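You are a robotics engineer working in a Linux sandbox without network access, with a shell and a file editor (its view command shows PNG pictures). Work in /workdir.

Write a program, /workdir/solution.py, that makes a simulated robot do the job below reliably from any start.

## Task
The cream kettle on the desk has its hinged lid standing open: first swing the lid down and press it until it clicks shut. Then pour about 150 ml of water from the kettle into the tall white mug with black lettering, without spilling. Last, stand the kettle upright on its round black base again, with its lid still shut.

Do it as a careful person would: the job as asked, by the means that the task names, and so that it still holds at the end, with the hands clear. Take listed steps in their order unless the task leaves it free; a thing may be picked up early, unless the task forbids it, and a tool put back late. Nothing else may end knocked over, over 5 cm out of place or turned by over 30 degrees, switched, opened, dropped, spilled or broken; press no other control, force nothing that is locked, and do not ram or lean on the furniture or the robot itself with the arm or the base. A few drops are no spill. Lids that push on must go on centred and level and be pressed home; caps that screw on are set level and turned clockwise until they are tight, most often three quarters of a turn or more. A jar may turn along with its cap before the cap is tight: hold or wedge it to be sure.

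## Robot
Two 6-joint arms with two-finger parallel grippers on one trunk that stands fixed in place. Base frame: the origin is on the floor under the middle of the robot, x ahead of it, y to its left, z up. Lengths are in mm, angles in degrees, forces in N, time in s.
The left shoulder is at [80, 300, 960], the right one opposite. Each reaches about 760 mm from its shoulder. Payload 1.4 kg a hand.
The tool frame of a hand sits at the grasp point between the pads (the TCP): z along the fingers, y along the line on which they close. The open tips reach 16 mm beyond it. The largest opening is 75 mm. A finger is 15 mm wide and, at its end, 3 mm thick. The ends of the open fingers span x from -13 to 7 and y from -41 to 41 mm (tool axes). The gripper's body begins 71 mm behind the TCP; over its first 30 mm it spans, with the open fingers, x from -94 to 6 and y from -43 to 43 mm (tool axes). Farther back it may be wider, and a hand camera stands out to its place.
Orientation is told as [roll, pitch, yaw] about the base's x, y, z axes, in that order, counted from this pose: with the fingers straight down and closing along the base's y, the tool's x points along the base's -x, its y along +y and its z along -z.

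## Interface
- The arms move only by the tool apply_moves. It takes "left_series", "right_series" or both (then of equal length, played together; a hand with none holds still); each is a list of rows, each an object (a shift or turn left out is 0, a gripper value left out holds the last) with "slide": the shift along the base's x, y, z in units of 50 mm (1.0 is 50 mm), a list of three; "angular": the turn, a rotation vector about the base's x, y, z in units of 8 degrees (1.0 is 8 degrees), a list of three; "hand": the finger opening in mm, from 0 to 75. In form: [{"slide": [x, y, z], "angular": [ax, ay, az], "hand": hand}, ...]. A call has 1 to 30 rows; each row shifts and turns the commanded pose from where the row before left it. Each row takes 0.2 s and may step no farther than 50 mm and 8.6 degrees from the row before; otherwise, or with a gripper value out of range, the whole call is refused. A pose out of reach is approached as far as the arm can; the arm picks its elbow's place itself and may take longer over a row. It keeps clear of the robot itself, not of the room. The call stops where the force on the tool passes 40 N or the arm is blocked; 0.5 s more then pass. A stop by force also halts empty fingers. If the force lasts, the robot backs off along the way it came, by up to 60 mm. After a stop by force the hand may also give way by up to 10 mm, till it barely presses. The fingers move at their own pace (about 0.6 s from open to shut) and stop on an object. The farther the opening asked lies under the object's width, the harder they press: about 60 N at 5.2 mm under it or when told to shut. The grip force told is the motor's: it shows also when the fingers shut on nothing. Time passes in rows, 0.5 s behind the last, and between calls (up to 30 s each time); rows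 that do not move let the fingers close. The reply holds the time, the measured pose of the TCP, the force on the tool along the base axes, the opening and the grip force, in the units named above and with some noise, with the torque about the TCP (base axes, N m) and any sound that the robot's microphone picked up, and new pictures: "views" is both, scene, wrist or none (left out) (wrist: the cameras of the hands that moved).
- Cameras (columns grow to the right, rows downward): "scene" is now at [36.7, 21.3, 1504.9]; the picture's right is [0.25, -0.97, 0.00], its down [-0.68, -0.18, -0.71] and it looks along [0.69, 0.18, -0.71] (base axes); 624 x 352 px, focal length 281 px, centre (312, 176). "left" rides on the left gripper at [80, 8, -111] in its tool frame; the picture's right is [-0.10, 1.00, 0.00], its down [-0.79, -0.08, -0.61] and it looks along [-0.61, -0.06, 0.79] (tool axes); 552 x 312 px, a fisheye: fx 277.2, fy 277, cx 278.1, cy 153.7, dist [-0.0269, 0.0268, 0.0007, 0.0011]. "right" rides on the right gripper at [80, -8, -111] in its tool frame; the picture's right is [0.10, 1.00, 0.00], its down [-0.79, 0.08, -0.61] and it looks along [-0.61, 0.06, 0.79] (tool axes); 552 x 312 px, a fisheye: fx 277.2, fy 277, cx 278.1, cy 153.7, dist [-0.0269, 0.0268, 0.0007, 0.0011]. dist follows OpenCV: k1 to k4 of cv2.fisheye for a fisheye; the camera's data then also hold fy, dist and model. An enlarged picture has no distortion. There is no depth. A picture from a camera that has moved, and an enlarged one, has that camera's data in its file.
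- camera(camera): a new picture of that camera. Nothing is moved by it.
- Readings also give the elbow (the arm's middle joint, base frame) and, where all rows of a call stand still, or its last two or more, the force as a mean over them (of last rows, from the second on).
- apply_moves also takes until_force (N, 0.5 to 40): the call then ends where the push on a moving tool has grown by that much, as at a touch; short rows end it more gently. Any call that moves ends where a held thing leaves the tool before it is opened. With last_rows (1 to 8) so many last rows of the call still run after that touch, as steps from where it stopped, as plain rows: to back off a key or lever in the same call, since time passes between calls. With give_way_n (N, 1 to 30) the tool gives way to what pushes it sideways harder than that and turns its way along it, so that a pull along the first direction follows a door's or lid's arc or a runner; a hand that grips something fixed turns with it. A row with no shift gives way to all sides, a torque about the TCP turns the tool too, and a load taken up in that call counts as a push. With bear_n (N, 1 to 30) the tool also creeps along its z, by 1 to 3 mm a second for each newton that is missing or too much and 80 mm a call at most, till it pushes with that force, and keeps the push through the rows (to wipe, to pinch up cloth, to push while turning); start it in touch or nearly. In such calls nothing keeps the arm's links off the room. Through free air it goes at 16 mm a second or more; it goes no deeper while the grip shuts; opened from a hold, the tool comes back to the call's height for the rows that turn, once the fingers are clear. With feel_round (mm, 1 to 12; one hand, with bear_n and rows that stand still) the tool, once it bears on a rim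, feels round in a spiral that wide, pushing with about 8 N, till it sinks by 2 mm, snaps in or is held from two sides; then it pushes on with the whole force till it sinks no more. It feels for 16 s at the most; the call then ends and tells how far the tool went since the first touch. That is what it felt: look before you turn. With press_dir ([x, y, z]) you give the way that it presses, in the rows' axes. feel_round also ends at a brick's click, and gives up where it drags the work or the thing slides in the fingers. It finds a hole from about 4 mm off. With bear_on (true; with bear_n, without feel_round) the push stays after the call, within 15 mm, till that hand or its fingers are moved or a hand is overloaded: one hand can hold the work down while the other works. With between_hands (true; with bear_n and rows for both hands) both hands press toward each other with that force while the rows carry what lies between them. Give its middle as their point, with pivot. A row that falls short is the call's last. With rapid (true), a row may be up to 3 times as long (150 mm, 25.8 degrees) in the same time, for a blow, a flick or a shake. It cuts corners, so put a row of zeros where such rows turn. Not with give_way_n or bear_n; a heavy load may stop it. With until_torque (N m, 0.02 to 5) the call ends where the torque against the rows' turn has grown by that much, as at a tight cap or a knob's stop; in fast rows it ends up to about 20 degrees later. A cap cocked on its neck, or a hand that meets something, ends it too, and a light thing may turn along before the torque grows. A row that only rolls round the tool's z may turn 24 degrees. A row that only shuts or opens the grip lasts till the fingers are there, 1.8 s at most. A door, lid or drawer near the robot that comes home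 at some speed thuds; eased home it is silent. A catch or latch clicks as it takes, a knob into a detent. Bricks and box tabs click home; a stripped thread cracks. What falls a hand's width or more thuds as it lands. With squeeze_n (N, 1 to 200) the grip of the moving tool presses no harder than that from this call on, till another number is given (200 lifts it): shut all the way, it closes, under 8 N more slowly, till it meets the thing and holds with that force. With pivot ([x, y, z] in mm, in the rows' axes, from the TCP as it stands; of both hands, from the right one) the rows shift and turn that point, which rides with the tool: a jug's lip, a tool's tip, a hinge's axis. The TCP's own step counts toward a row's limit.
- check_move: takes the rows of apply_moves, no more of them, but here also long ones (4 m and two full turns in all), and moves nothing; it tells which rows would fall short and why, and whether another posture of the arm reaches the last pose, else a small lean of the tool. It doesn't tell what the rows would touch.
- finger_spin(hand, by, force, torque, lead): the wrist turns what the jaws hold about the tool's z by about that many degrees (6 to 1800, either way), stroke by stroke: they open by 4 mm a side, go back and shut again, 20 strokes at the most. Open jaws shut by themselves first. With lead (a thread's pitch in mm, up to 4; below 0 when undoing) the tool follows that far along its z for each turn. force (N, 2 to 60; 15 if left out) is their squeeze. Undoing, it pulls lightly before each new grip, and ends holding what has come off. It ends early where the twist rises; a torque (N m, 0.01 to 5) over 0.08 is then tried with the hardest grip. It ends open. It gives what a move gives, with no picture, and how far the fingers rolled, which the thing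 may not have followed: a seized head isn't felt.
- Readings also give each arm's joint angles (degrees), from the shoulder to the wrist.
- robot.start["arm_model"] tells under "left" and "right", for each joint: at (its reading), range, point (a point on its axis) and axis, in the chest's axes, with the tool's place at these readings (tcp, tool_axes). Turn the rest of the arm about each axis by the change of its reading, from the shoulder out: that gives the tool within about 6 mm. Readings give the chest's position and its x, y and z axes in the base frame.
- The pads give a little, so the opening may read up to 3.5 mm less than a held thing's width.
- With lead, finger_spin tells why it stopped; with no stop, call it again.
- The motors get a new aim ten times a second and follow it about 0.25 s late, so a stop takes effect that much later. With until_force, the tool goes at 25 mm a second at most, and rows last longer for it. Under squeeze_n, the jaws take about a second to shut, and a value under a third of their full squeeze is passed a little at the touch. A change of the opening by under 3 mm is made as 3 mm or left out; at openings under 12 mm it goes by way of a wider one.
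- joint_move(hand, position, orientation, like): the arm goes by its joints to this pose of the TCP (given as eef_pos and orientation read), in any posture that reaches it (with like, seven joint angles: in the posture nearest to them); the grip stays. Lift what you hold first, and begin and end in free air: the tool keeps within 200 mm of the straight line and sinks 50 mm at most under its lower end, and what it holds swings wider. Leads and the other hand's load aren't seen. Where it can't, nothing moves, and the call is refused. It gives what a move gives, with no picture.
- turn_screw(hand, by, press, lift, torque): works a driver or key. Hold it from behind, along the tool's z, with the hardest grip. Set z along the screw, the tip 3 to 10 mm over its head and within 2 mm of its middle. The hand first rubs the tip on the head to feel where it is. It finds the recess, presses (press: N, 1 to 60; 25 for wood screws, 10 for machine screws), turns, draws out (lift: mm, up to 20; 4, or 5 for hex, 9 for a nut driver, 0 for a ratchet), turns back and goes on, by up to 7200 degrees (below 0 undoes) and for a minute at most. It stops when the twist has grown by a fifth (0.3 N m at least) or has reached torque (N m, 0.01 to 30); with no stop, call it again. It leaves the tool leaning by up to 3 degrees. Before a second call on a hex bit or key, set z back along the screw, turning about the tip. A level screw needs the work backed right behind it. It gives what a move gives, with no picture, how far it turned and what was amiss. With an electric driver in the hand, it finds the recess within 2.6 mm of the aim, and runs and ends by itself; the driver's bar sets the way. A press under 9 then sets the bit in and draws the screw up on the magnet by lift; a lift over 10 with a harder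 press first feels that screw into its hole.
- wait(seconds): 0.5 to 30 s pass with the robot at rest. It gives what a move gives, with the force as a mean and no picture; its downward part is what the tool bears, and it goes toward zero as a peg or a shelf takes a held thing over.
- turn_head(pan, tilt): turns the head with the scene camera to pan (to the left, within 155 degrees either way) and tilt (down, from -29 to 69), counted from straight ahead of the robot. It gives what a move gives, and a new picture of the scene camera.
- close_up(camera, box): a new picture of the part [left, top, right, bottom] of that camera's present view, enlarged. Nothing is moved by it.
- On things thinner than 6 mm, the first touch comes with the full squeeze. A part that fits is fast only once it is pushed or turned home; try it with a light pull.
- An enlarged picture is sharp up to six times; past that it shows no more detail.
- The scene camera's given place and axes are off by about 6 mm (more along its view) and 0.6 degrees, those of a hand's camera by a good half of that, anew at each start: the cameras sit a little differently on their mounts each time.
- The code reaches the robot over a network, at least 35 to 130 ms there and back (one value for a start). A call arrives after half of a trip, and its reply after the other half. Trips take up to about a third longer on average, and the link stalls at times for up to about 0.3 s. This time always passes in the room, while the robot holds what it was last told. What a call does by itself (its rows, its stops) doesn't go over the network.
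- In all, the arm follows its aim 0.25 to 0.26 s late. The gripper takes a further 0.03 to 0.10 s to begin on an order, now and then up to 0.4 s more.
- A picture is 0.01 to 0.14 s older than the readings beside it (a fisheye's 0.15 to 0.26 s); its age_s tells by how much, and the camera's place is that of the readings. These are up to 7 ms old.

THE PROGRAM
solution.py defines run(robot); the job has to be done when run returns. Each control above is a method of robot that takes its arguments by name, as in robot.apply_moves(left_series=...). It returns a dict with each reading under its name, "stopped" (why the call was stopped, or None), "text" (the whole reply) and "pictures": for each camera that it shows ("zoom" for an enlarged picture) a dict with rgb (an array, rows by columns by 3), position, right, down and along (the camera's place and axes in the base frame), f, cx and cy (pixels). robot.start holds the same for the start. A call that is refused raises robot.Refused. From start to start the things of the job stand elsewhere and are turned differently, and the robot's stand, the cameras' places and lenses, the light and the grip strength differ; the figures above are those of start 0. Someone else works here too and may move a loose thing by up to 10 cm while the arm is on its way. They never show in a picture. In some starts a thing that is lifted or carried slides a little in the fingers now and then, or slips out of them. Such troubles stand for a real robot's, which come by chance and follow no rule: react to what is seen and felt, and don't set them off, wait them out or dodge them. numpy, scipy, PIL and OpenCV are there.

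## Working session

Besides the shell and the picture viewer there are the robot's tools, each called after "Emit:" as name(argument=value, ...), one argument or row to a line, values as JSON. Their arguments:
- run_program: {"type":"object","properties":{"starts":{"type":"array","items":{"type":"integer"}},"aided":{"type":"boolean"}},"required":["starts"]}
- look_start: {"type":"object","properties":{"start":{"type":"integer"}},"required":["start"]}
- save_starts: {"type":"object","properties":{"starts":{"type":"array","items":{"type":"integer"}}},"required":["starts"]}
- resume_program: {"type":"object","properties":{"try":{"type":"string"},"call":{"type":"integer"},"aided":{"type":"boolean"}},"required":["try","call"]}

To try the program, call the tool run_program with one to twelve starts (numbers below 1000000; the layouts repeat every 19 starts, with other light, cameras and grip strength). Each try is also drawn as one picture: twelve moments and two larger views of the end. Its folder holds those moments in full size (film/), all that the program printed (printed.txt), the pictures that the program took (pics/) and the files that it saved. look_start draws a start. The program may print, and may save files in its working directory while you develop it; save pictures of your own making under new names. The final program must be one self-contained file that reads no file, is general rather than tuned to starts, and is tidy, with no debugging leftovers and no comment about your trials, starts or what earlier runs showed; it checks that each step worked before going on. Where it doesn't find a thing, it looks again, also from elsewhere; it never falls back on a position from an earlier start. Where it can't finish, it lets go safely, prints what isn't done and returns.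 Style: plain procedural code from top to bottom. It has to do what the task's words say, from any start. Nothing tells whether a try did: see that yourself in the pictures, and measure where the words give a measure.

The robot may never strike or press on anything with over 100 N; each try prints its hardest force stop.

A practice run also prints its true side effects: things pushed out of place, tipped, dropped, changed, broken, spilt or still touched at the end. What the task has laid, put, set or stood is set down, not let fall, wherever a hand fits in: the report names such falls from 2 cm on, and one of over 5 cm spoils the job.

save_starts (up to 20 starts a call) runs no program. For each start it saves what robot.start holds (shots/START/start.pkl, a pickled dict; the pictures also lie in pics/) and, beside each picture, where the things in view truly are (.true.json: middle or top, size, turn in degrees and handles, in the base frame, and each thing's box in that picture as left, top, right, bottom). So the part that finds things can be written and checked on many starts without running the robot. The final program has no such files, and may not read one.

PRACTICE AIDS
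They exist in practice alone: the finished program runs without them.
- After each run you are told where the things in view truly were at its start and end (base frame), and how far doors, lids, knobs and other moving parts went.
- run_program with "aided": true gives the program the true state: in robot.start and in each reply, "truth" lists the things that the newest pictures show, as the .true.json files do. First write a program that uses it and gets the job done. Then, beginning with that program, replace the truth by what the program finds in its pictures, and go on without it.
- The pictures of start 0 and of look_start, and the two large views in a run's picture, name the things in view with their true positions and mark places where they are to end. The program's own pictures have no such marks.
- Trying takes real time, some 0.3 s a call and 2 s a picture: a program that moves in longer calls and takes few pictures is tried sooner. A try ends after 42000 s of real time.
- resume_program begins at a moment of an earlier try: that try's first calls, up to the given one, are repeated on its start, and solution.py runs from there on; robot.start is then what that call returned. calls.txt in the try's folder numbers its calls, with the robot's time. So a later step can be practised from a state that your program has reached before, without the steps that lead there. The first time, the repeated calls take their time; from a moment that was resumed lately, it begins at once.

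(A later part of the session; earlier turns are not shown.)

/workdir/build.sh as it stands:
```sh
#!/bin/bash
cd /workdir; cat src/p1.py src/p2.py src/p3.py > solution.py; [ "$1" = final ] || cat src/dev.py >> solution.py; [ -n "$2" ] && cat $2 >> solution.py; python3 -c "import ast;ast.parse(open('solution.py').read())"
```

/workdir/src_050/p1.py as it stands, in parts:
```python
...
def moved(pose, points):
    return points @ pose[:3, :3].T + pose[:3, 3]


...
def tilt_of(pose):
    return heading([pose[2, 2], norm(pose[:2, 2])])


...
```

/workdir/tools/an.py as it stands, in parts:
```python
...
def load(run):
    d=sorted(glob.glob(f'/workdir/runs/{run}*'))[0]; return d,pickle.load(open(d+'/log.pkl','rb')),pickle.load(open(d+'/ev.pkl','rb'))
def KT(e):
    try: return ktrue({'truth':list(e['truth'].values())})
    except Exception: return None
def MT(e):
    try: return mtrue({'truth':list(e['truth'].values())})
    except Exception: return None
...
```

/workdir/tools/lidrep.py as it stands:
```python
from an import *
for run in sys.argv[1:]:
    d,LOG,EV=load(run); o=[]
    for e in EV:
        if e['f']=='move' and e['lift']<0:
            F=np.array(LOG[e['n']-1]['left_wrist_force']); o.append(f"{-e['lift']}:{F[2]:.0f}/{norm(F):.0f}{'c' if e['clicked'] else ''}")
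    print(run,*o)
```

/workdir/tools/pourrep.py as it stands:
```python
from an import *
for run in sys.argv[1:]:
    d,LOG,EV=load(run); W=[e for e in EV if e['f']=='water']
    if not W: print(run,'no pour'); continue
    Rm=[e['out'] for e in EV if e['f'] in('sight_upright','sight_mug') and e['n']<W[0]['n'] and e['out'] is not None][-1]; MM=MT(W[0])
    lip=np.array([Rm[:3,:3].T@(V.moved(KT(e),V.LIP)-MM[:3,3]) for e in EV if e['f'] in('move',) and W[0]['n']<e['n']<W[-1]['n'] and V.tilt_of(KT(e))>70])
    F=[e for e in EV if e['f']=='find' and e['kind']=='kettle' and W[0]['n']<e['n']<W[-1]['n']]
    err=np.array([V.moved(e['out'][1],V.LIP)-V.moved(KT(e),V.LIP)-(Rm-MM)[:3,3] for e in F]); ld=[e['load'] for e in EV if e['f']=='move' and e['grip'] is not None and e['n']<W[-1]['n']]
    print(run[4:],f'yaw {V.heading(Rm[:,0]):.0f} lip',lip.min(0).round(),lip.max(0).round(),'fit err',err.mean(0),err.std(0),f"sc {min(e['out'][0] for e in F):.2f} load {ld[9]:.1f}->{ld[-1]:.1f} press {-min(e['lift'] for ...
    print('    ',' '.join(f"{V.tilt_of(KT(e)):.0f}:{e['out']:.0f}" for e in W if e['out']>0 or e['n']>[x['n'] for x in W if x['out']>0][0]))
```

Emit:
run_program(
  starts=[1006,1007,1010,1000],
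  aided=true,
)

```text
start 1006: the program ran to its end; ended at 136 s after 190 calls; force stops 1, the hardest at 40 N; side effects: none; picture: runs/051_start1006/film.png
truly, at the start (base frame, mm): kettle lid middle [578.0, 153.0, 1022.0], turned to 81.7 degrees (shut 0.0, open 82.0); kettle middle [593.0, 169.0, 864.0], turned -135.0 degrees; tall mug middle [501.0, -75.0, 813.0], turned 42.0 degrees; kettle switch middle [508.0, 220.0, 788.0], turned to 0.0 degrees (shut 0.0, open 14.0); word block middle [453.0, -247.0, 957.0], turned -135.0 degrees; sequin jar middle [516.0, -297.0, 983.0], turned -135.0 degrees; sealed sequin tube middle [516.0, -297.0, 976.0], turned -135.0 degrees; kettle base middle [615.0, 191.0, 761.0], turned -135.0 degrees; sequin jar lid middle [516.0, -297.0, 1062.0], turned -135.0 degrees; sequin jar middle [544.0, -382.0, 983.0], turned -135.0 degrees; sealed sequin tube middle [544.0, -382.0, 976.0], turned -135.0 degrees; paper holder middle [477.0, -463.0, 1025.0], turned -135.0 degrees; banded paper bundle middle [506.0, -433.0, 1063.0], turned -135.0 degrees; banded paper bundle middle [486.0, -453.0, 1063.0], turned -135.0 degrees; sequin jar lid middle [544.0, -382.0, 1062.0], turned -135.0 degrees; banded paper bundle middle [467.0, -472.0, 1063.0], turned -135.0 degrees
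truly, at the end (base frame, mm): kettle lid middle [614.0, 189.0, 965.0], turned to -0.0 degrees (shut 0.0, open 82.0); kettle middle [594.0, 169.0, 864.0], turned -133.0 degrees; tall mug middle [501.0, -75.0, 813.0], turned 41.0 degrees; kettle switch middle [507.0, 218.0, 788.0], turned to 0.0 degrees (shut 0.0, open 14.0); sequin jar lid middle [516.0, -297.0, 1062.0], turned -135.0 degrees; sequin jar lid middle [544.0, -382.0, 1062.0], turned -135.0 degrees; sealed sequin tube middle [516.0, -297.0, 976.0], turned -135.0 degrees; sequin jar middle [516.0, -297.0, 983.0], turned -135.0 degrees; word block middle [453.0, -247.0, 957.0], turned -135.0 degrees; kettle base middle [615.0, 191.0, 761.0], turned -135.0 degrees; banded paper bundle middle [506.0, -433.0, 1063.0], turned -135.0 degrees; banded paper bundle middle [486.0, -453.0, 1063.0], turned -135.0 degrees; sealed sequin tube middle [544.0, -382.0, 976.0], turned -135.0 degrees; sequin jar middle [544.0, -382.0, 983.0], turned -135.0 degrees; banded paper bundle middle [467.0, -472.0, 1063.0], turned -135.0 degrees; banded paper bundle middle [447.0, -492.0, 1063.0], turned -135.0 degrees
truly, parts that move: kettle lid turns from 0 (shut) to 82 (open) degrees: 81.7 at the start, -0 to 81.7 on the way, -0 at the end; kettle switch turns from 0 (shut) to 14 (open) degrees: 0 at the start, 0 to 0 on the way, 0 at the end
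The mug holds about 149 ml.

start 1007: the program ran to its end; ended at 136 s after 201 calls; force stops 0; side effects: none; picture: runs/051_start1007/film.png
truly, at the start (base frame, mm): kettle lid middle [578.0, 82.0, 1022.0], turned to 81.7 degrees (shut 0.0, open 82.0); kettle middle [593.0, 98.0, 864.0], turned -135.0 degrees; tall mug middle [548.0, -165.0, 813.0], turned -65.0 degrees; word block middle [453.0, -318.0, 957.0], turned -135.0 degrees; kettle switch middle [508.0, 149.0, 788.0], turned to 0.0 degrees (shut 0.0, open 14.0); sequin jar middle [516.0, -368.0, 983.0], turned -135.0 degrees; sealed sequin tube middle [516.0, -368.0, 976.0], turned -135.0 degrees; kettle base middle [615.0, 120.0, 761.0], turned -135.0 degrees; sequin jar lid middle [516.0, -368.0, 1062.0], turned -135.0 degrees; sequin jar middle [544.0, -453.0, 983.0], turned -135.0 degrees; sealed sequin tube middle [544.0, -453.0, 976.0], turned -135.0 degrees; desk top right drawer middle [566.0, 125.0, 636.0], slid to 0.0 (shut 0.0, open 330.0); sequin jar lid middle [544.0, -453.0, 1062.0], turned -135.0 degrees; paper holder middle [477.0, -534.0, 1025.0], turned -135.0 degrees; banded paper bundle middle [506.0, -503.0, 1063.0], turned -135.0 degrees; banded paper bundle middle [486.0, -523.0, 1063.0], turned -135.0 degrees
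truly, at the end (base frame, mm): kettle lid middle [613.0, 117.0, 965.0], turned to -0.0 degrees (shut 0.0, open 82.0); kettle middle [593.0, 97.0, 864.0], turned -134.0 degrees; tall mug middle [548.0, -165.0, 813.0], turned -65.0 degrees; sequin jar lid middle [516.0, -368.0, 1062.0], turned -135.0 degrees; kettle switch middle [507.0, 148.0, 788.0], turned to 0.0 degrees (shut 0.0, open 14.0); sequin jar lid middle [544.0, -453.0, 1062.0], turned -135.0 degrees; sealed sequin tube middle [516.0, -368.0, 976.0], turned -135.0 degrees; sequin jar middle [516.0, -368.0, 983.0], turned -135.0 degrees; word block middle [453.0, -318.0, 957.0], turned -135.0 degrees; kettle base middle [615.0, 120.0, 761.0], turned -135.0 degrees; banded paper bundle middle [506.0, -503.0, 1063.0], turned -135.0 degrees; banded paper bundle middle [486.0, -523.0, 1063.0], turned -135.0 degrees; sealed sequin tube middle [544.0, -453.0, 976.0], turned -135.0 degrees; sequin jar middle [544.0, -453.0, 983.0], turned -135.0 degrees; banded paper bundle middle [467.0, -543.0, 1063.0], turned -135.0 degrees; blue-bordered plaque middle [882.0, -373.0, 1375.0], turned -135.0 degrees
truly, parts that move: kettle lid turns from 0 (shut) to 82 (open) degrees: 81.7 at the start, -0 to 81.7 on the way, -0 at the end; kettle switch turns from 0 (shut) to 14 (open) degrees: 0 at the start, 0 to 0 on the way, 0 at the end; desk top right drawer slides from 0 (shut) to 330 (open) mm: 0 at the start, 0 to 0 on the way, 0 at the end
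The mug holds about 160 ml.

start 1010: the program ran to its end; ended at 149 s after 205 calls; force stops 1, the hardest at 40 N; side effects: none; picture: runs/051_start1010/film.png
truly, at the start (base frame, mm): kettle lid middle [578.0, 82.0, 1022.0], turned to 81.7 degrees (shut 0.0, open 82.0); kettle middle [593.0, 98.0, 864.0], turned -135.0 degrees; tall mug middle [553.0, -166.0, 813.0], turned -15.0 degrees; word block middle [453.0, -318.0, 957.0], turned -135.0 degrees; kettle switch middle [508.0, 149.0, 788.0], turned to 0.0 degrees (shut 0.0, open 14.0); sequin jar middle [516.0, -368.0, 983.0], turned -135.0 degrees; sealed sequin tube middle [516.0, -368.0, 976.0], turned -135.0 degrees; kettle base middle [615.0, 120.0, 761.0], turned -135.0 degrees; sequin jar lid middle [516.0, -368.0, 1062.0], turned -135.0 degrees; sequin jar middle [544.0, -453.0, 983.0], turned -135.0 degrees; sealed sequin tube middle [544.0, -453.0, 976.0], turned -135.0 degrees; desk top right drawer middle [566.0, 125.0, 636.0], slid to 0.0 (shut 0.0, open 330.0); sequin jar lid middle [544.0, -453.0, 1062.0], turned -135.0 degrees; paper holder middle [477.0, -534.0, 1025.0], turned -135.0 degrees; banded paper bundle middle [506.0, -503.0, 1063.0], turned -135.0 degrees; banded paper bundle middle [486.0, -523.0, 1063.0], turned -135.0 degrees
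truly, at the end (base frame, mm): kettle lid middle [616.0, 116.0, 965.0], turned to -0.0 degrees (shut 0.0, open 82.0); kettle middle [596.0, 96.0, 864.0], turned -136.0 degrees; tall mug middle [553.0, -166.0, 813.0], turned -15.0 degrees; sequin jar lid middle [516.0, -368.0, 1062.0], turned -135.0 degrees; kettle switch middle [511.0, 149.0, 788.0], turned to 0.0 degrees (shut 0.0, open 14.0); sequin jar lid middle [544.0, -453.0, 1062.0], turned -135.0 degrees; sealed sequin tube middle [516.0, -368.0, 976.0], turned -135.0 degrees; sequin jar middle [516.0, -368.0, 983.0], turned -135.0 degrees; word block middle [453.0, -318.0, 957.0], turned -135.0 degrees; banded paper bundle middle [506.0, -503.0, 1063.0], turned -135.0 degrees; sealed sequin tube middle [544.0, -453.0, 976.0], turned -135.0 degrees; sequin jar middle [544.0, -453.0, 983.0], turned -135.0 degrees; kettle base middle [614.0, 119.0, 761.0], turned -135.0 degrees; banded paper bundle middle [486.0, -523.0, 1063.0], turned -135.0 degrees; blue-bordered plaque middle [882.0, -373.0, 1375.0], turned -135.0 degrees; banded paper bundle middle [467.0, -543.0, 1063.0], turned -135.0 degrees
truly, parts that move: kettle lid turns from 0 (shut) to 82 (open) degrees: 81.7 at the start, -0 to 81.7 on the way, -0 at the end; kettle switch turns from 0 (shut) to 14 (open) degrees: 0 at the start, 0 to 0 on the way, 0 at the end; desk top right drawer slides from 0 (shut) to 330 (open) mm: 0 at the start, 0 to 0 on the way, 0 at the end
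The mug holds about 149 ml.

start 1000: the program ran to its end; ended at 163 s after 215 calls; force stops 0; side effects: none; picture: runs/051_start1000/film.png
truly, at the start (base frame, mm): kettle lid middle [613.0, 118.0, 1022.0], turned to 81.7 degrees (shut 0.0, open 82.0); kettle middle [628.0, 133.0, 864.0], turned -135.0 degrees; tall mug middle [587.0, -132.0, 813.0], turned 129.0 degrees; word block middle [488.0, -283.0, 957.0], turned -135.0 degrees; kettle switch middle [543.0, 185.0, 788.0], turned to 0.0 degrees (shut 0.0, open 14.0); sequin jar middle [552.0, -332.0, 983.0], turned -135.0 degrees; sealed sequin tube middle [552.0, -332.0, 976.0], turned -135.0 degrees; kettle base middle [651.0, 156.0, 761.0], turned -135.0 degrees; sequin jar lid middle [552.0, -332.0, 1062.0], turned -135.0 degrees; sequin jar middle [580.0, -417.0, 983.0], turned -135.0 degrees; sealed sequin tube middle [580.0, -417.0, 976.0], turned -135.0 degrees; desk top right drawer middle [601.0, 160.0, 636.0], slid to 0.0 (shut 0.0, open 330.0); paper holder middle [513.0, -499.0, 1025.0], turned -135.0 degrees; banded paper bundle middle [542.0, -468.0, 1063.0], turned -135.0 degrees; banded paper bundle middle [522.0, -488.0, 1063.0], turned -135.0 degrees; sequin jar lid middle [580.0, -417.0, 1062.0], turned -135.0 degrees
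truly, at the end (base frame, mm): kettle lid middle [650.0, 153.0, 965.0], turned to -0.0 degrees (shut 0.0, open 82.0); kettle middle [630.0, 133.0, 864.0], turned -135.0 degrees; tall mug middle [587.0, -132.0, 813.0], turned 129.0 degrees; sequin jar lid middle [552.0, -332.0, 1062.0], turned -135.0 degrees; kettle switch middle [544.0, 185.0, 788.0], turned to 0.0 degrees (shut 0.0, open 14.0); sequin jar lid middle [580.0, -417.0, 1062.0], turned -135.0 degrees; sealed sequin tube middle [552.0, -332.0, 976.0], turned -135.0 degrees; sequin jar middle [552.0, -332.0, 983.0], turned -135.0 degrees; banded paper bundle middle [542.0, -468.0, 1063.0], turned -135.0 degrees; word block middle [488.0, -283.0, 957.0], turned -135.0 degrees; banded paper bundle middle [522.0, -488.0, 1063.0], turned -135.0 degrees; sealed sequin tube middle [580.0, -417.0, 976.0], turned -135.0 degrees; sequin jar middle [580.0, -417.0, 983.0], turned -135.0 degrees; banded paper bundle middle [502.0, -508.0, 1063.0], turned -135.0 degrees; kettle base middle [649.0, 154.0, 761.0], turned -135.0 degrees; blue-bordered plaque middle [918.0, -338.0, 1375.0], turned -135.0 degrees
truly, parts that move: kettle lid turns from 0 (shut) to 82 (open) degrees: 81.7 at the start, -0 to 81.7 on the way, -0 at the end; kettle switch turns from 0 (shut) to 14 (open) degrees: 0 at the start, 0 to 0 on the way, 0 at the end; desk top right drawer slides from 0 (shut) to 330 (open) mm: 0 at the start, 0 to 0 on the way, 0 at the end
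The mug holds about 151 ml.
```

```bash
cd /workdir/tools; python3 pourrep.py 051_start1006 051_start1007 051_start1010 051_start1000 2>/dev/null | cut -c1-200; python3 - <<'E'
from an import *
for r in ('051_start1006','051_start1010'):
    d,LOG,EV=load(r)
    for i,l in enumerate(LOG):
        if l.get('stopped'):
            for j in range(i-4,i+2):
                m=LOG[j]; lid=[t['now'] for t in m.get('truth',[]) if t['name']=='kettle lid']
                print(r[-4:],j+1,m['time_s'],np.array(m['kw']['position']).round(),m['left_eef_pos'],m['left_wrist_force'],lid,'click' in m['text'],bool(m['stopped']))
E
python3 lidrep.py 048_start3 048_start4 049_start5 049_start9 051_start1007 051_start1000
```

```text
start1006 yaw -8 lip [-14.  -3. 159.] [ -8.   9. 168.] fit err [-0.1 -0.9 -4.6] [0.4 0.5 0.9] sc 0.55 load 11.5->10.5 press 15
     81:35 82:66 81:66 82:103 82:94 82:123 84:125 83:135 75:149
start1007 yaw -8 lip [-13.  -4. 152.] [ -8.   7. 169.] fit err [-0.8  1.6 -6.3] [0.7 0.8 1.5] sc 0.55 load 10.8->7.4 press 9
     84:35 84:54 84:74 84:82 86:84 86:105 86:119 86:125 87:119 87:145 79:160
start1010 yaw -8 lip [-16.  -3. 150.] [ -6.   5. 180.] fit err [-0.   0.8 -5.7] [0.5 0.8 0.9] sc 0.56 load 12.1->10.2 press 12
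     83:35 83:64 82:88 83:86 84:98 83:101 85:107 84:117 84:141 77:137 76:149
start1000 yaw -2 lip [-16.  -5. 144.] [ -5.  10. 194.] fit err [ 0.5 -0.1 -5.4] [0.9 0.9 1. ] sc 0.51 load 11.4->9.9 press -0
     81:66 81:0 82:35 81:60 82:50 83:70 82:0 83:86 84:74 85:94 85:105 85:111 86:123 85:147 78:127 78:139 77:151
1006 30 28.3 [579. 226. 943.] [607.2, 220.4, 991.3] [-6.9, 1.0, 4.1] [2.4] False False
1006 31 29.1 [566. 228. 925.] [606.8, 220.7, 989.9] [-1.1, 0.4, 9.7] [2.2] False False
1006 32 29.9 [554. 230. 907.] [605.7, 220.7, 988.2] [1.4, 0.3, 13.7] [1.9] False False
1006 33 30.7 [540. 232. 894.] [605.4, 221.4, 987.1] [1.2, -0.5, 15.9] [1.9] False False
1006 34 31.6 [527. 234. 878.] [611.7, 219.6, 990.8] [3.8, -0.9, 2.5] [-0.0] True True
1006 35 32.4 [602. 223. 991.] [601.9, 221.9, 993.8] [-0.3, 0.4, 0.2] [-0.0] False False
1010 29 28.6 [591. 157. 959.] [604.5, 153.2, 990.6] [6.6, -2.8, 8.8] [2.4] False False
1010 30 29.4 [580. 160. 934.] [604.0, 152.8, 989.3] [4.7, -1.6, 11.6] [2.2] False False
1010 31 30.2 [565. 164. 918.] [603.8, 153.3, 987.9] [2.2, -0.1, 12.1] [2.1] False False
1010 32 31.0 [554. 167. 900.] [603.2, 153.5, 986.3] [2.4, -0.4, 15.4] [1.9] False False
1010 33 31.9 [541. 170. 885.] [606.7, 152.4, 988.1] [-8.8, 2.8, -2.9] [-0.0] True True
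1010 34 32.7 [600. 154. 986.] [600.7, 154.6, 990.6] [-6.7, 1.9, -2.3] [-0.0] False False
048_start3 3:6/9c
048_start4 3:8/11 6:6/10 9:9/10c
049_start5
049_start9
051_start1007 3:8/9 6:9/10 9:15/15c
051_start1000
```

```bash
cd /workdir/tools; python3 - <<'E' 2>/dev/null
from an import *
for r in ('051_start1000','051_start1010'):
    d,LOG,EV=load(r); W=[e for e in EV if e['f']=='water']; M=MT(W[0]); o=[]
    ring=V.moved(M,V.ring(40,125,72))
    for e in EV:
        if e['f']=='move' and W[0]['n']<e['n']<W[-1]['n']+3:
            K=KT(e); w=e['want']@inv(e['grip']); q=V.moved(inv(K),ring); rr=np.hypot(q[:,0],q[:,1])
            gap=np.hypot(np.maximum(rr-(81-.1094*np.clip(q[:,2],0,196)+np.clip(q[:,2]-175,0,21)*.6),0),np.maximum(q[:,2]-196,0)).min()
            o.append(f"{V.tilt_of(w):.0f}/{V.tilt_of(K):.0f}:{(V.moved(K,V.LIP)-M[:3,3])[2]:.0f}({gap:.0f})")
    print(r,*o)
E
```

```text
051_start1000 59/59:165(30) 61/60:165(28) 63/63:162(29) 65/65:166(34) 67/67:163(33) 69/69:164(34) 71/71:166(37) 73/73:165(38) 75/75:164(39) 77/77:164(40) 79/79:164(42) 81/81:164(43) 81/81:165(44) 81/82:156(37) 82/81:167(46) 82/82:166(46) 83/83:166(46) 83/82:166(45) 83/83:164(44) 84/84:162(44) 85/85:165(46) 85/85:165(46) 85/85:165(46) 86/86:163(44) 86/85:166(47) 76/78:144(21) 82/81:192(71) 86/86:157(38) 76/78:151(27) 82/80:194(72) 86/86:152(33) 76/77:154(28) 60/60:160(24) 52/51:202(51)
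051_start1010 59/58:169(31) 61/61:162(26) 63/63:164(29) 65/65:164(31) 67/67:165(33) 69/69:164(34) 71/71:163(36) 73/73:164(37) 75/75:164(39) 77/76:166(42) 79/79:163(41) 81/80:166(44) 83/83:166(46) 83/83:165(45) 83/82:165(44) 83/83:164(44) 84/84:166(46) 84/83:172(51) 84/85:162(43) 85/84:165(45) 85/84:165(45) 76/77:150(25) 82/81:180(60) 85/85:163(44) 76/76:155(29) 60/59:165(29) 52/52:193(49)
```

```bash
cd /workdir; ./build.sh final; cp solution.py final_052.py; cp -r src src_052; grep -c -E "pickle|Proxy|truth" solution.py; wc -l solution.py
```

```text
0
890 solution.py
```

Emit:
run_program(
  starts=[1012,1013,1014,1015,1016,1017],
)

```text
start 1012: the program ran to its end; ended at 143 s after 206 calls; force stops 0; side effects: none; picture: runs/052_start1012/film.png
truly, at the start (base frame, mm): kettle lid middle [578.0, 82.0, 1022.0], turned to 81.7 degrees (shut 0.0, open 82.0); kettle middle [593.0, 98.0, 864.0], turned -135.0 degrees; tall mug middle [466.0, -39.0, 813.0], turned 111.0 degrees; word block middle [453.0, -318.0, 957.0], turned -135.0 degrees; kettle switch middle [508.0, 149.0, 788.0], turned to 0.0 degrees (shut 0.0, open 14.0); sequin jar middle [516.0, -368.0, 983.0], turned -135.0 degrees; sealed sequin tube middle [516.0, -368.0, 976.0], turned -135.0 degrees; sequin jar lid middle [516.0, -368.0, 1062.0], turned -135.0 degrees; kettle base middle [615.0, 120.0, 761.0], turned -135.0 degrees; sequin jar middle [544.0, -453.0, 983.0], turned -135.0 degrees; sealed sequin tube middle [544.0, -453.0, 976.0], turned -135.0 degrees; desk top right drawer middle [566.0, 125.0, 636.0], slid to 0.0 (shut 0.0, open 330.0); sequin jar lid middle [544.0, -453.0, 1062.0], turned -135.0 degrees; paper holder middle [477.0, -534.0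, 1025.0], turned -135.0 degrees; scrapbook album middle [495.0, -470.0, 631.0], turned -134.0 degrees; scrapbook album middle [444.0, -522.0, 631.0], turned -136.0 degrees
truly, at the end (base frame, mm): kettle lid middle [616.0, 117.0, 965.0], turned to -0.0 degrees (shut 0.0, open 82.0); kettle middle [596.0, 98.0, 864.0], turned -135.0 degrees; tall mug middle [466.0, -39.0, 813.0], turned 111.0 degrees; kettle base top [615.0, 120.0, 767.0], turned -15.0 degrees; kettle switch middle [511.0, 149.0, 788.0], turned to 0.0 degrees (shut 0.0, open 14.0); sequin jar lid middle [516.0, -368.0, 1062.0], turned -135.0 degrees; word block middle [453.0, -318.0, 957.0], turned -135.0 degrees; sealed sequin tube middle [516.0, -368.0, 976.0], turned -135.0 degrees; sequin jar middle [516.0, -368.0, 983.0], turned -135.0 degrees; kettle base middle [615.0, 120.0, 761.0], turned -135.0 degrees; sequin jar lid middle [544.0, -453.0, 1062.0], turned -135.0 degrees; banded paper bundle middle [506.0, -503.0, 1063.0], turned -135.0 degrees; sealed sequin tube middle [544.0, -453.0, 976.0], turned -135.0 degrees; sequin jar middle [544.0, -453.0, 983.0], turned -135.0 degrees; banded paper bundle middle [486.0, -523.0, 1063.0], turned -135.0 degrees; banded paper bundle middle [467.0, -543.0, 1063.0], turned -135.0 degrees
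truly, parts that move: kettle lid turns from 0 (shut) to 82 (open) degrees: 81.7 at the start, -0 to 81.7 on the way, -0 at the end; kettle switch turns from 0 (shut) to 14 (open) degrees: 0 at the start, 0 to 0 on the way, 0 at the end; desk top right drawer slides from 0 (shut) to 330 (open) mm: 0 at the start, 0 to 0 on the way, 0 at the end
The mug holds about 164 ml.

start 1013: the program ran to its end; ended at 144 s after 200 calls; force stops 0; side effects: none; picture: runs/052_start1013/film.png
truly, at the start (base frame, mm): kettle lid middle [613.0, 118.0, 1022.0], turned to 81.7 degrees (shut 0.0, open 82.0); kettle middle [628.0, 133.0, 864.0], turned -135.0 degrees; tall mug middle [518.0, -55.0, 813.0], turned 79.0 degrees; word block middle [488.0, -283.0, 957.0], turned -135.0 degrees; kettle switch middle [543.0, 185.0, 788.0], turned to 0.0 degrees (shut 0.0, open 14.0); sequin jar middle [552.0, -332.0, 983.0], turned -135.0 degrees; sealed sequin tube middle [552.0, -332.0, 976.0], turned -135.0 degrees; kettle base middle [651.0, 156.0, 761.0], turned -135.0 degrees; sequin jar lid middle [552.0, -332.0, 1062.0], turned -135.0 degrees; sequin jar middle [580.0, -417.0, 983.0], turned -135.0 degrees; sealed sequin tube middle [580.0, -417.0, 976.0], turned -135.0 degrees; desk top right drawer middle [601.0, 160.0, 636.0], slid to 0.0 (shut 0.0, open 330.0); paper holder middle [513.0, -499.0, 1025.0], turned -135.0 degrees; banded paper bundle middle [542.0, -468.0, 1063.0], turned -135.0 degrees; banded paper bundle middle [522.0, -488.0, 1063.0], turned -135.0 degrees; sequin jar lid middle [580.0, -417.0, 1062.0], turned -135.0 degrees
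truly, at the end (base frame, mm): kettle lid middle [648.0, 153.0, 965.0], turned to -0.0 degrees (shut 0.0, open 82.0); kettle middle [628.0, 134.0, 864.0], turned -134.0 degrees; tall mug middle [518.0, -55.0, 813.0], turned 79.0 degrees; kettle switch middle [542.0, 183.0, 788.0], turned to 0.0 degrees (shut 0.0, open 14.0); sequin jar lid middle [552.0, -332.0, 1062.0], turned -135.0 degrees; word block middle [488.0, -283.0, 957.0], turned -135.0 degrees; sealed sequin tube middle [552.0, -332.0, 976.0], turned -135.0 degrees; sequin jar middle [552.0, -332.0, 983.0], turned -135.0 degrees; sequin jar lid middle [580.0, -417.0, 1062.0], turned -135.0 degrees; kettle base middle [651.0, 156.0, 761.0], turned -135.0 degrees; banded paper bundle middle [542.0, -468.0, 1063.0], turned -135.0 degrees; sealed sequin tube middle [580.0, -417.0, 976.0], turned -135.0 degrees; sequin jar middle [580.0, -417.0, 983.0], turned -135.0 degrees; banded paper bundle middle [522.0, -488.0, 1063.0], turned -135.0 degrees; banded paper bundle middle [502.0, -508.0, 1063.0], turned -135.0 degrees; banded paper bundle middle [482.0, -528.0, 1063.0], turned -135.0 degrees
truly, parts that move: kettle lid turns from 0 (shut) to 82 (open) degrees: 81.7 at the start, -0 to 81.7 on the way, -0 at the end; kettle switch turns from 0 (shut) to 14 (open) degrees: 0 at the start, 0 to 0 on the way, 0 at the end; desk top right drawer slides from 0 (shut) to 330 (open) mm: 0 at the start, 0 to 0 on the way, 0 at the end
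The mug holds about 153 ml.

start 1014: the program ran to its end; ended at 136 s after 180 calls; force stops 0; side effects: none; picture: runs/052_start1014/film.png
truly, at the start (base frame, mm): kettle lid middle [578.0, 82.0, 1022.0], turned to 81.7 degrees (shut 0.0, open 82.0); kettle middle [593.0, 98.0, 864.0], turned -135.0 degrees; tall mug middle [496.0, -89.0, 813.0], turned 134.0 degrees; word block middle [453.0, -318.0, 957.0], turned -135.0 degrees; kettle switch middle [508.0, 149.0, 788.0], turned to 0.0 degrees (shut 0.0, open 14.0); sequin jar middle [516.0, -368.0, 983.0], turned -135.0 degrees; sealed sequin tube middle [516.0, -368.0, 976.0], turned -135.0 degrees; sequin jar lid middle [516.0, -368.0, 1062.0], turned -135.0 degrees; kettle base middle [615.0, 120.0, 761.0], turned -135.0 degrees; sequin jar middle [544.0, -453.0, 983.0], turned -135.0 degrees; sealed sequin tube middle [544.0, -453.0, 976.0], turned -135.0 degrees; desk top right drawer middle [566.0, 125.0, 636.0], slid to 0.0 (shut 0.0, open 330.0); sequin jar lid middle [544.0, -453.0, 1062.0], turned -135.0 degrees; paper holder middle [477.0, -534.0, 1025.0], turned -135.0 degrees; banded paper bundle middle [506.0, -503.0, 1063.0], turned -135.0 degrees; scrapbook album middle [495.0, -470.0, 631.0], turned -134.0 degrees
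truly, at the end (base frame, mm): kettle lid middle [614.0, 117.0, 965.0], turned to -0.0 degrees (shut 0.0, open 82.0); kettle middle [594.0, 98.0, 864.0], turned -135.0 degrees; tall mug middle [496.0, -89.0, 813.0], turned 134.0 degrees; sequin jar lid middle [516.0, -368.0, 1062.0], turned -135.0 degrees; kettle switch middle [509.0, 149.0, 788.0], turned to 0.0 degrees (shut 0.0, open 14.0); sealed sequin tube middle [516.0, -368.0, 976.0], turned -135.0 degrees; sequin jar lid middle [544.0, -453.0, 1062.0], turned -135.0 degrees; sequin jar middle [516.0, -368.0, 983.0], turned -135.0 degrees; word block middle [453.0, -318.0, 957.0], turned -135.0 degrees; kettle base middle [615.0, 120.0, 761.0], turned -135.0 degrees; banded paper bundle middle [506.0, -503.0, 1063.0], turned -135.0 degrees; sealed sequin tube middle [544.0, -453.0, 976.0], turned -135.0 degrees; sequin jar middle [544.0, -453.0, 983.0], turned -135.0 degrees; banded paper bundle middle [486.0, -523.0, 1063.0], turned -135.0 degrees; banded paper bundle middle [467.0, -543.0, 1063.0], turned -135.0 degrees; blue-bordered plaque middle [882.0, -373.0, 1375.0], turned -135.0 degrees
truly, parts that move: kettle lid turns from 0 (shut) to 82 (open) degrees: 81.7 at the start, -0 to 81.7 on the way, -0 at the end; kettle switch turns from 0 (shut) to 14 (open) degrees: 0 at the start, 0 to 0 on the way, 0 at the end; desk top right drawer slides from 0 (shut) to 330 (open) mm: 0 at the start, 0 to 0 on the way, 0 at the end
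The mug holds about 147 ml.

start 1015: the program ran to its end; ended at 138 s after 195 calls; force stops 0; side effects: none; picture: runs/052_start1015/film.png
truly, at the start (base frame, mm): kettle lid middle [578.0, 82.0, 1022.0], turned to 81.7 degrees (shut 0.0, open 82.0); kettle middle [593.0, 98.0, 864.0], turned -135.0 degrees; tall mug middle [462.0, -81.0, 813.0], turned 163.0 degrees; word block middle [453.0, -318.0, 957.0], turned -135.0 degrees; kettle switch middle [508.0, 149.0, 788.0], turned to 0.0 degrees (shut 0.0, open 14.0); sequin jar middle [516.0, -368.0, 983.0], turned -135.0 degrees; sealed sequin tube middle [516.0, -368.0, 976.0], turned -135.0 degrees; sequin jar lid middle [516.0, -368.0, 1062.0], turned -135.0 degrees; kettle base middle [615.0, 120.0, 761.0], turned -135.0 degrees; sequin jar middle [544.0, -453.0, 983.0], turned -135.0 degrees; sealed sequin tube middle [544.0, -453.0, 976.0], turned -135.0 degrees; desk top right drawer middle [566.0, 125.0, 636.0], slid to 0.0 (shut 0.0, open 330.0); sequin jar lid middle [544.0, -453.0, 1062.0], turned -135.0 degrees; paper holder middle [477.0, -534.0, 1025.0], turned -135.0 degrees; banded paper bundle middle [506.0, -503.0, 1063.0], turned -135.0 degrees; banded paper bundle middle [486.0, -523.0, 1063.0], turned -135.0 degrees
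truly, at the end (base frame, mm): kettle lid middle [617.0, 116.0, 965.0], turned to -0.0 degrees (shut 0.0, open 82.0); kettle middle [596.0, 97.0, 864.0], turned -135.0 degrees; tall mug middle [462.0, -81.0, 813.0], turned 163.0 degrees; kettle base top [615.0, 120.0, 767.0], turned -15.0 degrees; kettle switch middle [511.0, 148.0, 788.0], turned to 0.0 degrees (shut 0.0, open 14.0); sequin jar lid middle [516.0, -368.0, 1062.0], turned -135.0 degrees; word block middle [453.0, -318.0, 957.0], turned -135.0 degrees; sealed sequin tube middle [516.0, -368.0, 976.0], turned -135.0 degrees; sequin jar middle [516.0, -368.0, 983.0], turned -135.0 degrees; sequin jar lid middle [544.0, -453.0, 1062.0], turned -135.0 degrees; kettle base middle [615.0, 120.0, 761.0], turned -135.0 degrees; banded paper bundle middle [506.0, -503.0, 1063.0], turned -135.0 degrees; sealed sequin tube middle [544.0, -453.0, 976.0], turned -135.0 degrees; sequin jar middle [544.0, -453.0, 983.0], turned -135.0 degrees; banded paper bundle middle [486.0, -523.0, 1063.0], turned -135.0 degrees; banded paper bundle middle [467.0, -543.0, 1063.0], turned -135.0 degrees
truly, parts that move: kettle lid turns from 0 (shut) to 82 (open) degrees: 81.7 at the start, -0 to 81.7 on the way, -0 at the end; kettle switch turns from 0 (shut) to 14 (open) degrees: 0 at the start, 0 to 0 on the way, 0 at the end; desk top right drawer slides from 0 (shut) to 330 (open) mm: 0 at the start, 0 to 0 on the way, 0 at the end
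The mug holds about 160 ml.

start 1016: the program ran to its end; ended at 154 s after 204 calls; force stops 0; side effects: none; picture: runs/052_start1016/film.png
truly, at the start (base frame, mm): kettle lid middle [613.0, 47.0, 1022.0], turned to 81.7 degrees (shut 0.0, open 82.0); kettle middle [628.0, 63.0, 864.0], turned -135.0 degrees; tall mug middle [492.0, -128.0, 813.0], turned 116.0 degrees; word block middle [488.0, -354.0, 957.0], turned -135.0 degrees; kettle switch middle [543.0, 114.0, 788.0], turned to 0.0 degrees (shut 0.0, open 14.0); sequin jar middle [552.0, -403.0, 983.0], turned -135.0 degrees; sealed sequin tube middle [552.0, -403.0, 976.0], turned -135.0 degrees; sequin jar lid middle [552.0, -403.0, 1062.0], turned -135.0 degrees; sequin jar middle [580.0, -488.0, 983.0], turned -135.0 degrees; sealed sequin tube middle [580.0, -488.0, 976.0], turned -135.0 degrees; kettle base middle [651.0, 85.0, 761.0], turned -135.0 degrees; paper holder middle [513.0, -569.0, 1025.0], turned -135.0 degrees; sequin jar lid middle [580.0, -488.0, 1062.0], turned -135.0 degrees; banded paper bundle middle [542.0, -539.0, 1063.0], turned -135.0 degrees; banded paper bundle middle [522.0, -559.0, 1063.0], turned -135.0 degrees; banded paper bundle middle [502.0, -578.0, 1063.0], turned -135.0 degrees
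truly, at the end (base frame, mm): kettle lid middle [649.0, 82.0, 965.0], turned to -0.0 degrees (shut 0.0, open 82.0); kettle middle [629.0, 62.0, 864.0], turned -135.0 degrees; tall mug middle [492.0, -128.0, 813.0], turned 117.0 degrees; kettle base top [651.0, 85.0, 767.0], turned -15.0 degrees; sequin jar lid middle [552.0, -403.0, 1062.0], turned -135.0 degrees; kettle switch middle [544.0, 114.0, 788.0], turned to 0.0 degrees (shut 0.0, open 14.0); word block middle [488.0, -354.0, 957.0], turned -135.0 degrees; sealed sequin tube middle [552.0, -403.0, 976.0], turned -135.0 degrees; sequin jar lid middle [580.0, -488.0, 1062.0], turned -135.0 degrees; sequin jar middle [552.0, -403.0, 983.0], turned -135.0 degrees; banded paper bundle middle [542.0, -539.0, 1063.0], turned -135.0 degrees; sealed sequin tube middle [580.0, -488.0, 976.0], turned -135.0 degrees; sequin jar middle [580.0, -488.0, 983.0], turned -135.0 degrees; banded paper bundle middle [522.0, -559.0, 1063.0], turned -135.0 degrees; kettle base middle [651.0, 85.0, 761.0], turned -135.0 degrees; banded paper bundle middle [502.0, -578.0, 1063.0], turned -135.0 degrees
truly, parts that move: kettle lid turns from 0 (shut) to 82 (open) degrees: 81.7 at the start, -0 to 81.7 on the way, -0 at the end; kettle switch turns from 0 (shut) to 14 (open) degrees: 0 at the start, 0 to 0 on the way, 0 at the end; desk top right drawer slides from 0 (shut) to 330 (open) mm: 0 at the start, 0 to 0 on the way, 0 at the end
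The mug holds about 158 ml.

start 1017: the program ran to its end; ended at 199 s after 251 calls; force stops 0; side effects: none; picture: runs/052_start1017/film.png
truly, at the start (base frame, mm): kettle lid middle [578.0, 82.0, 1022.0], turned to 81.7 degrees (shut 0.0, open 82.0); kettle middle [593.0, 98.0, 864.0], turned -135.0 degrees; tall mug middle [507.0, -167.0, 813.0], turned 141.0 degrees; word block middle [453.0, -318.0, 957.0], turned -135.0 degrees; kettle switch middle [508.0, 149.0, 788.0], turned to 0.0 degrees (shut 0.0, open 14.0); sequin jar middle [516.0, -368.0, 983.0], turned -135.0 degrees; sealed sequin tube middle [516.0, -368.0, 976.0], turned -135.0 degrees; kettle base middle [615.0, 120.0, 761.0], turned -135.0 degrees; sequin jar lid middle [516.0, -368.0, 1062.0], turned -135.0 degrees; sequin jar middle [544.0, -453.0, 983.0], turned -135.0 degrees; sealed sequin tube middle [544.0, -453.0, 976.0], turned -135.0 degrees; desk top right drawer middle [566.0, 125.0, 636.0], slid to 0.0 (shut 0.0, open 330.0); sequin jar lid middle [544.0, -453.0, 1062.0], turned -135.0 degrees; paper holder middle [477.0, -534.0, 1025.0], turned -135.0 degrees; banded paper bundle middle [506.0, -503.0, 1063.0], turned -135.0 degrees; banded paper bundle middle [486.0, -523.0, 1063.0], turned -135.0 degrees
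truly, at the end (base frame, mm): kettle lid middle [615.0, 115.0, 965.0], turned to -0.0 degrees (shut 0.0, open 82.0); kettle middle [595.0, 96.0, 864.0], turned -135.0 degrees; tall mug middle [507.0, -167.0, 813.0], turned 141.0 degrees; sequin jar lid middle [516.0, -368.0, 1062.0], turned -135.0 degrees; kettle switch middle [510.0, 147.0, 788.0], turned to 0.0 degrees (shut 0.0, open 14.0); sequin jar lid middle [544.0, -453.0, 1062.0], turned -135.0 degrees; sealed sequin tube middle [516.0, -368.0, 976.0], turned -135.0 degrees; sequin jar middle [516.0, -368.0, 983.0], turned -135.0 degrees; banded paper bundle middle [506.0, -503.0, 1063.0], turned -135.0 degrees; word block middle [453.0, -318.0, 957.0], turned -135.0 degrees; banded paper bundle middle [486.0, -523.0, 1063.0], turned -135.0 degrees; sealed sequin tube middle [544.0, -453.0, 976.0], turned -135.0 degrees; sequin jar middle [544.0, -453.0, 983.0], turned -135.0 degrees; kettle base middle [615.0, 119.0, 761.0], turned -134.0 degrees; banded paper bundle middle [467.0, -543.0, 1063.0], turned -135.0 degrees; blue-bordered plaque middle [882.0, -373.0, 1375.0], turned -135.0 degrees
truly, parts that move: kettle lid turns from 0 (shut) to 82 (open) degrees: 81.7 at the start, -0 to 81.7 on the way, -0 at the end; kettle switch turns from 0 (shut) to 14 (open) degrees: 0 at the start, 0 to 0 on the way, 0 at the end; desk top right drawer slides from 0 (shut) to 330 (open) mm: 0 at the start, 0 to 0 on the way, 0 at the end; desk bottom right drawer slides from 0 (shut) to 330 (open) mm: 0 at the start, 0 to 0 on the way, 0 at the end
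Trouble: the kettle slipped in the fingers.
The mug holds about 145 ml.
```

```bash
cd /workdir; cmp solution.py final_052.py && echo same
```

```text
same
```

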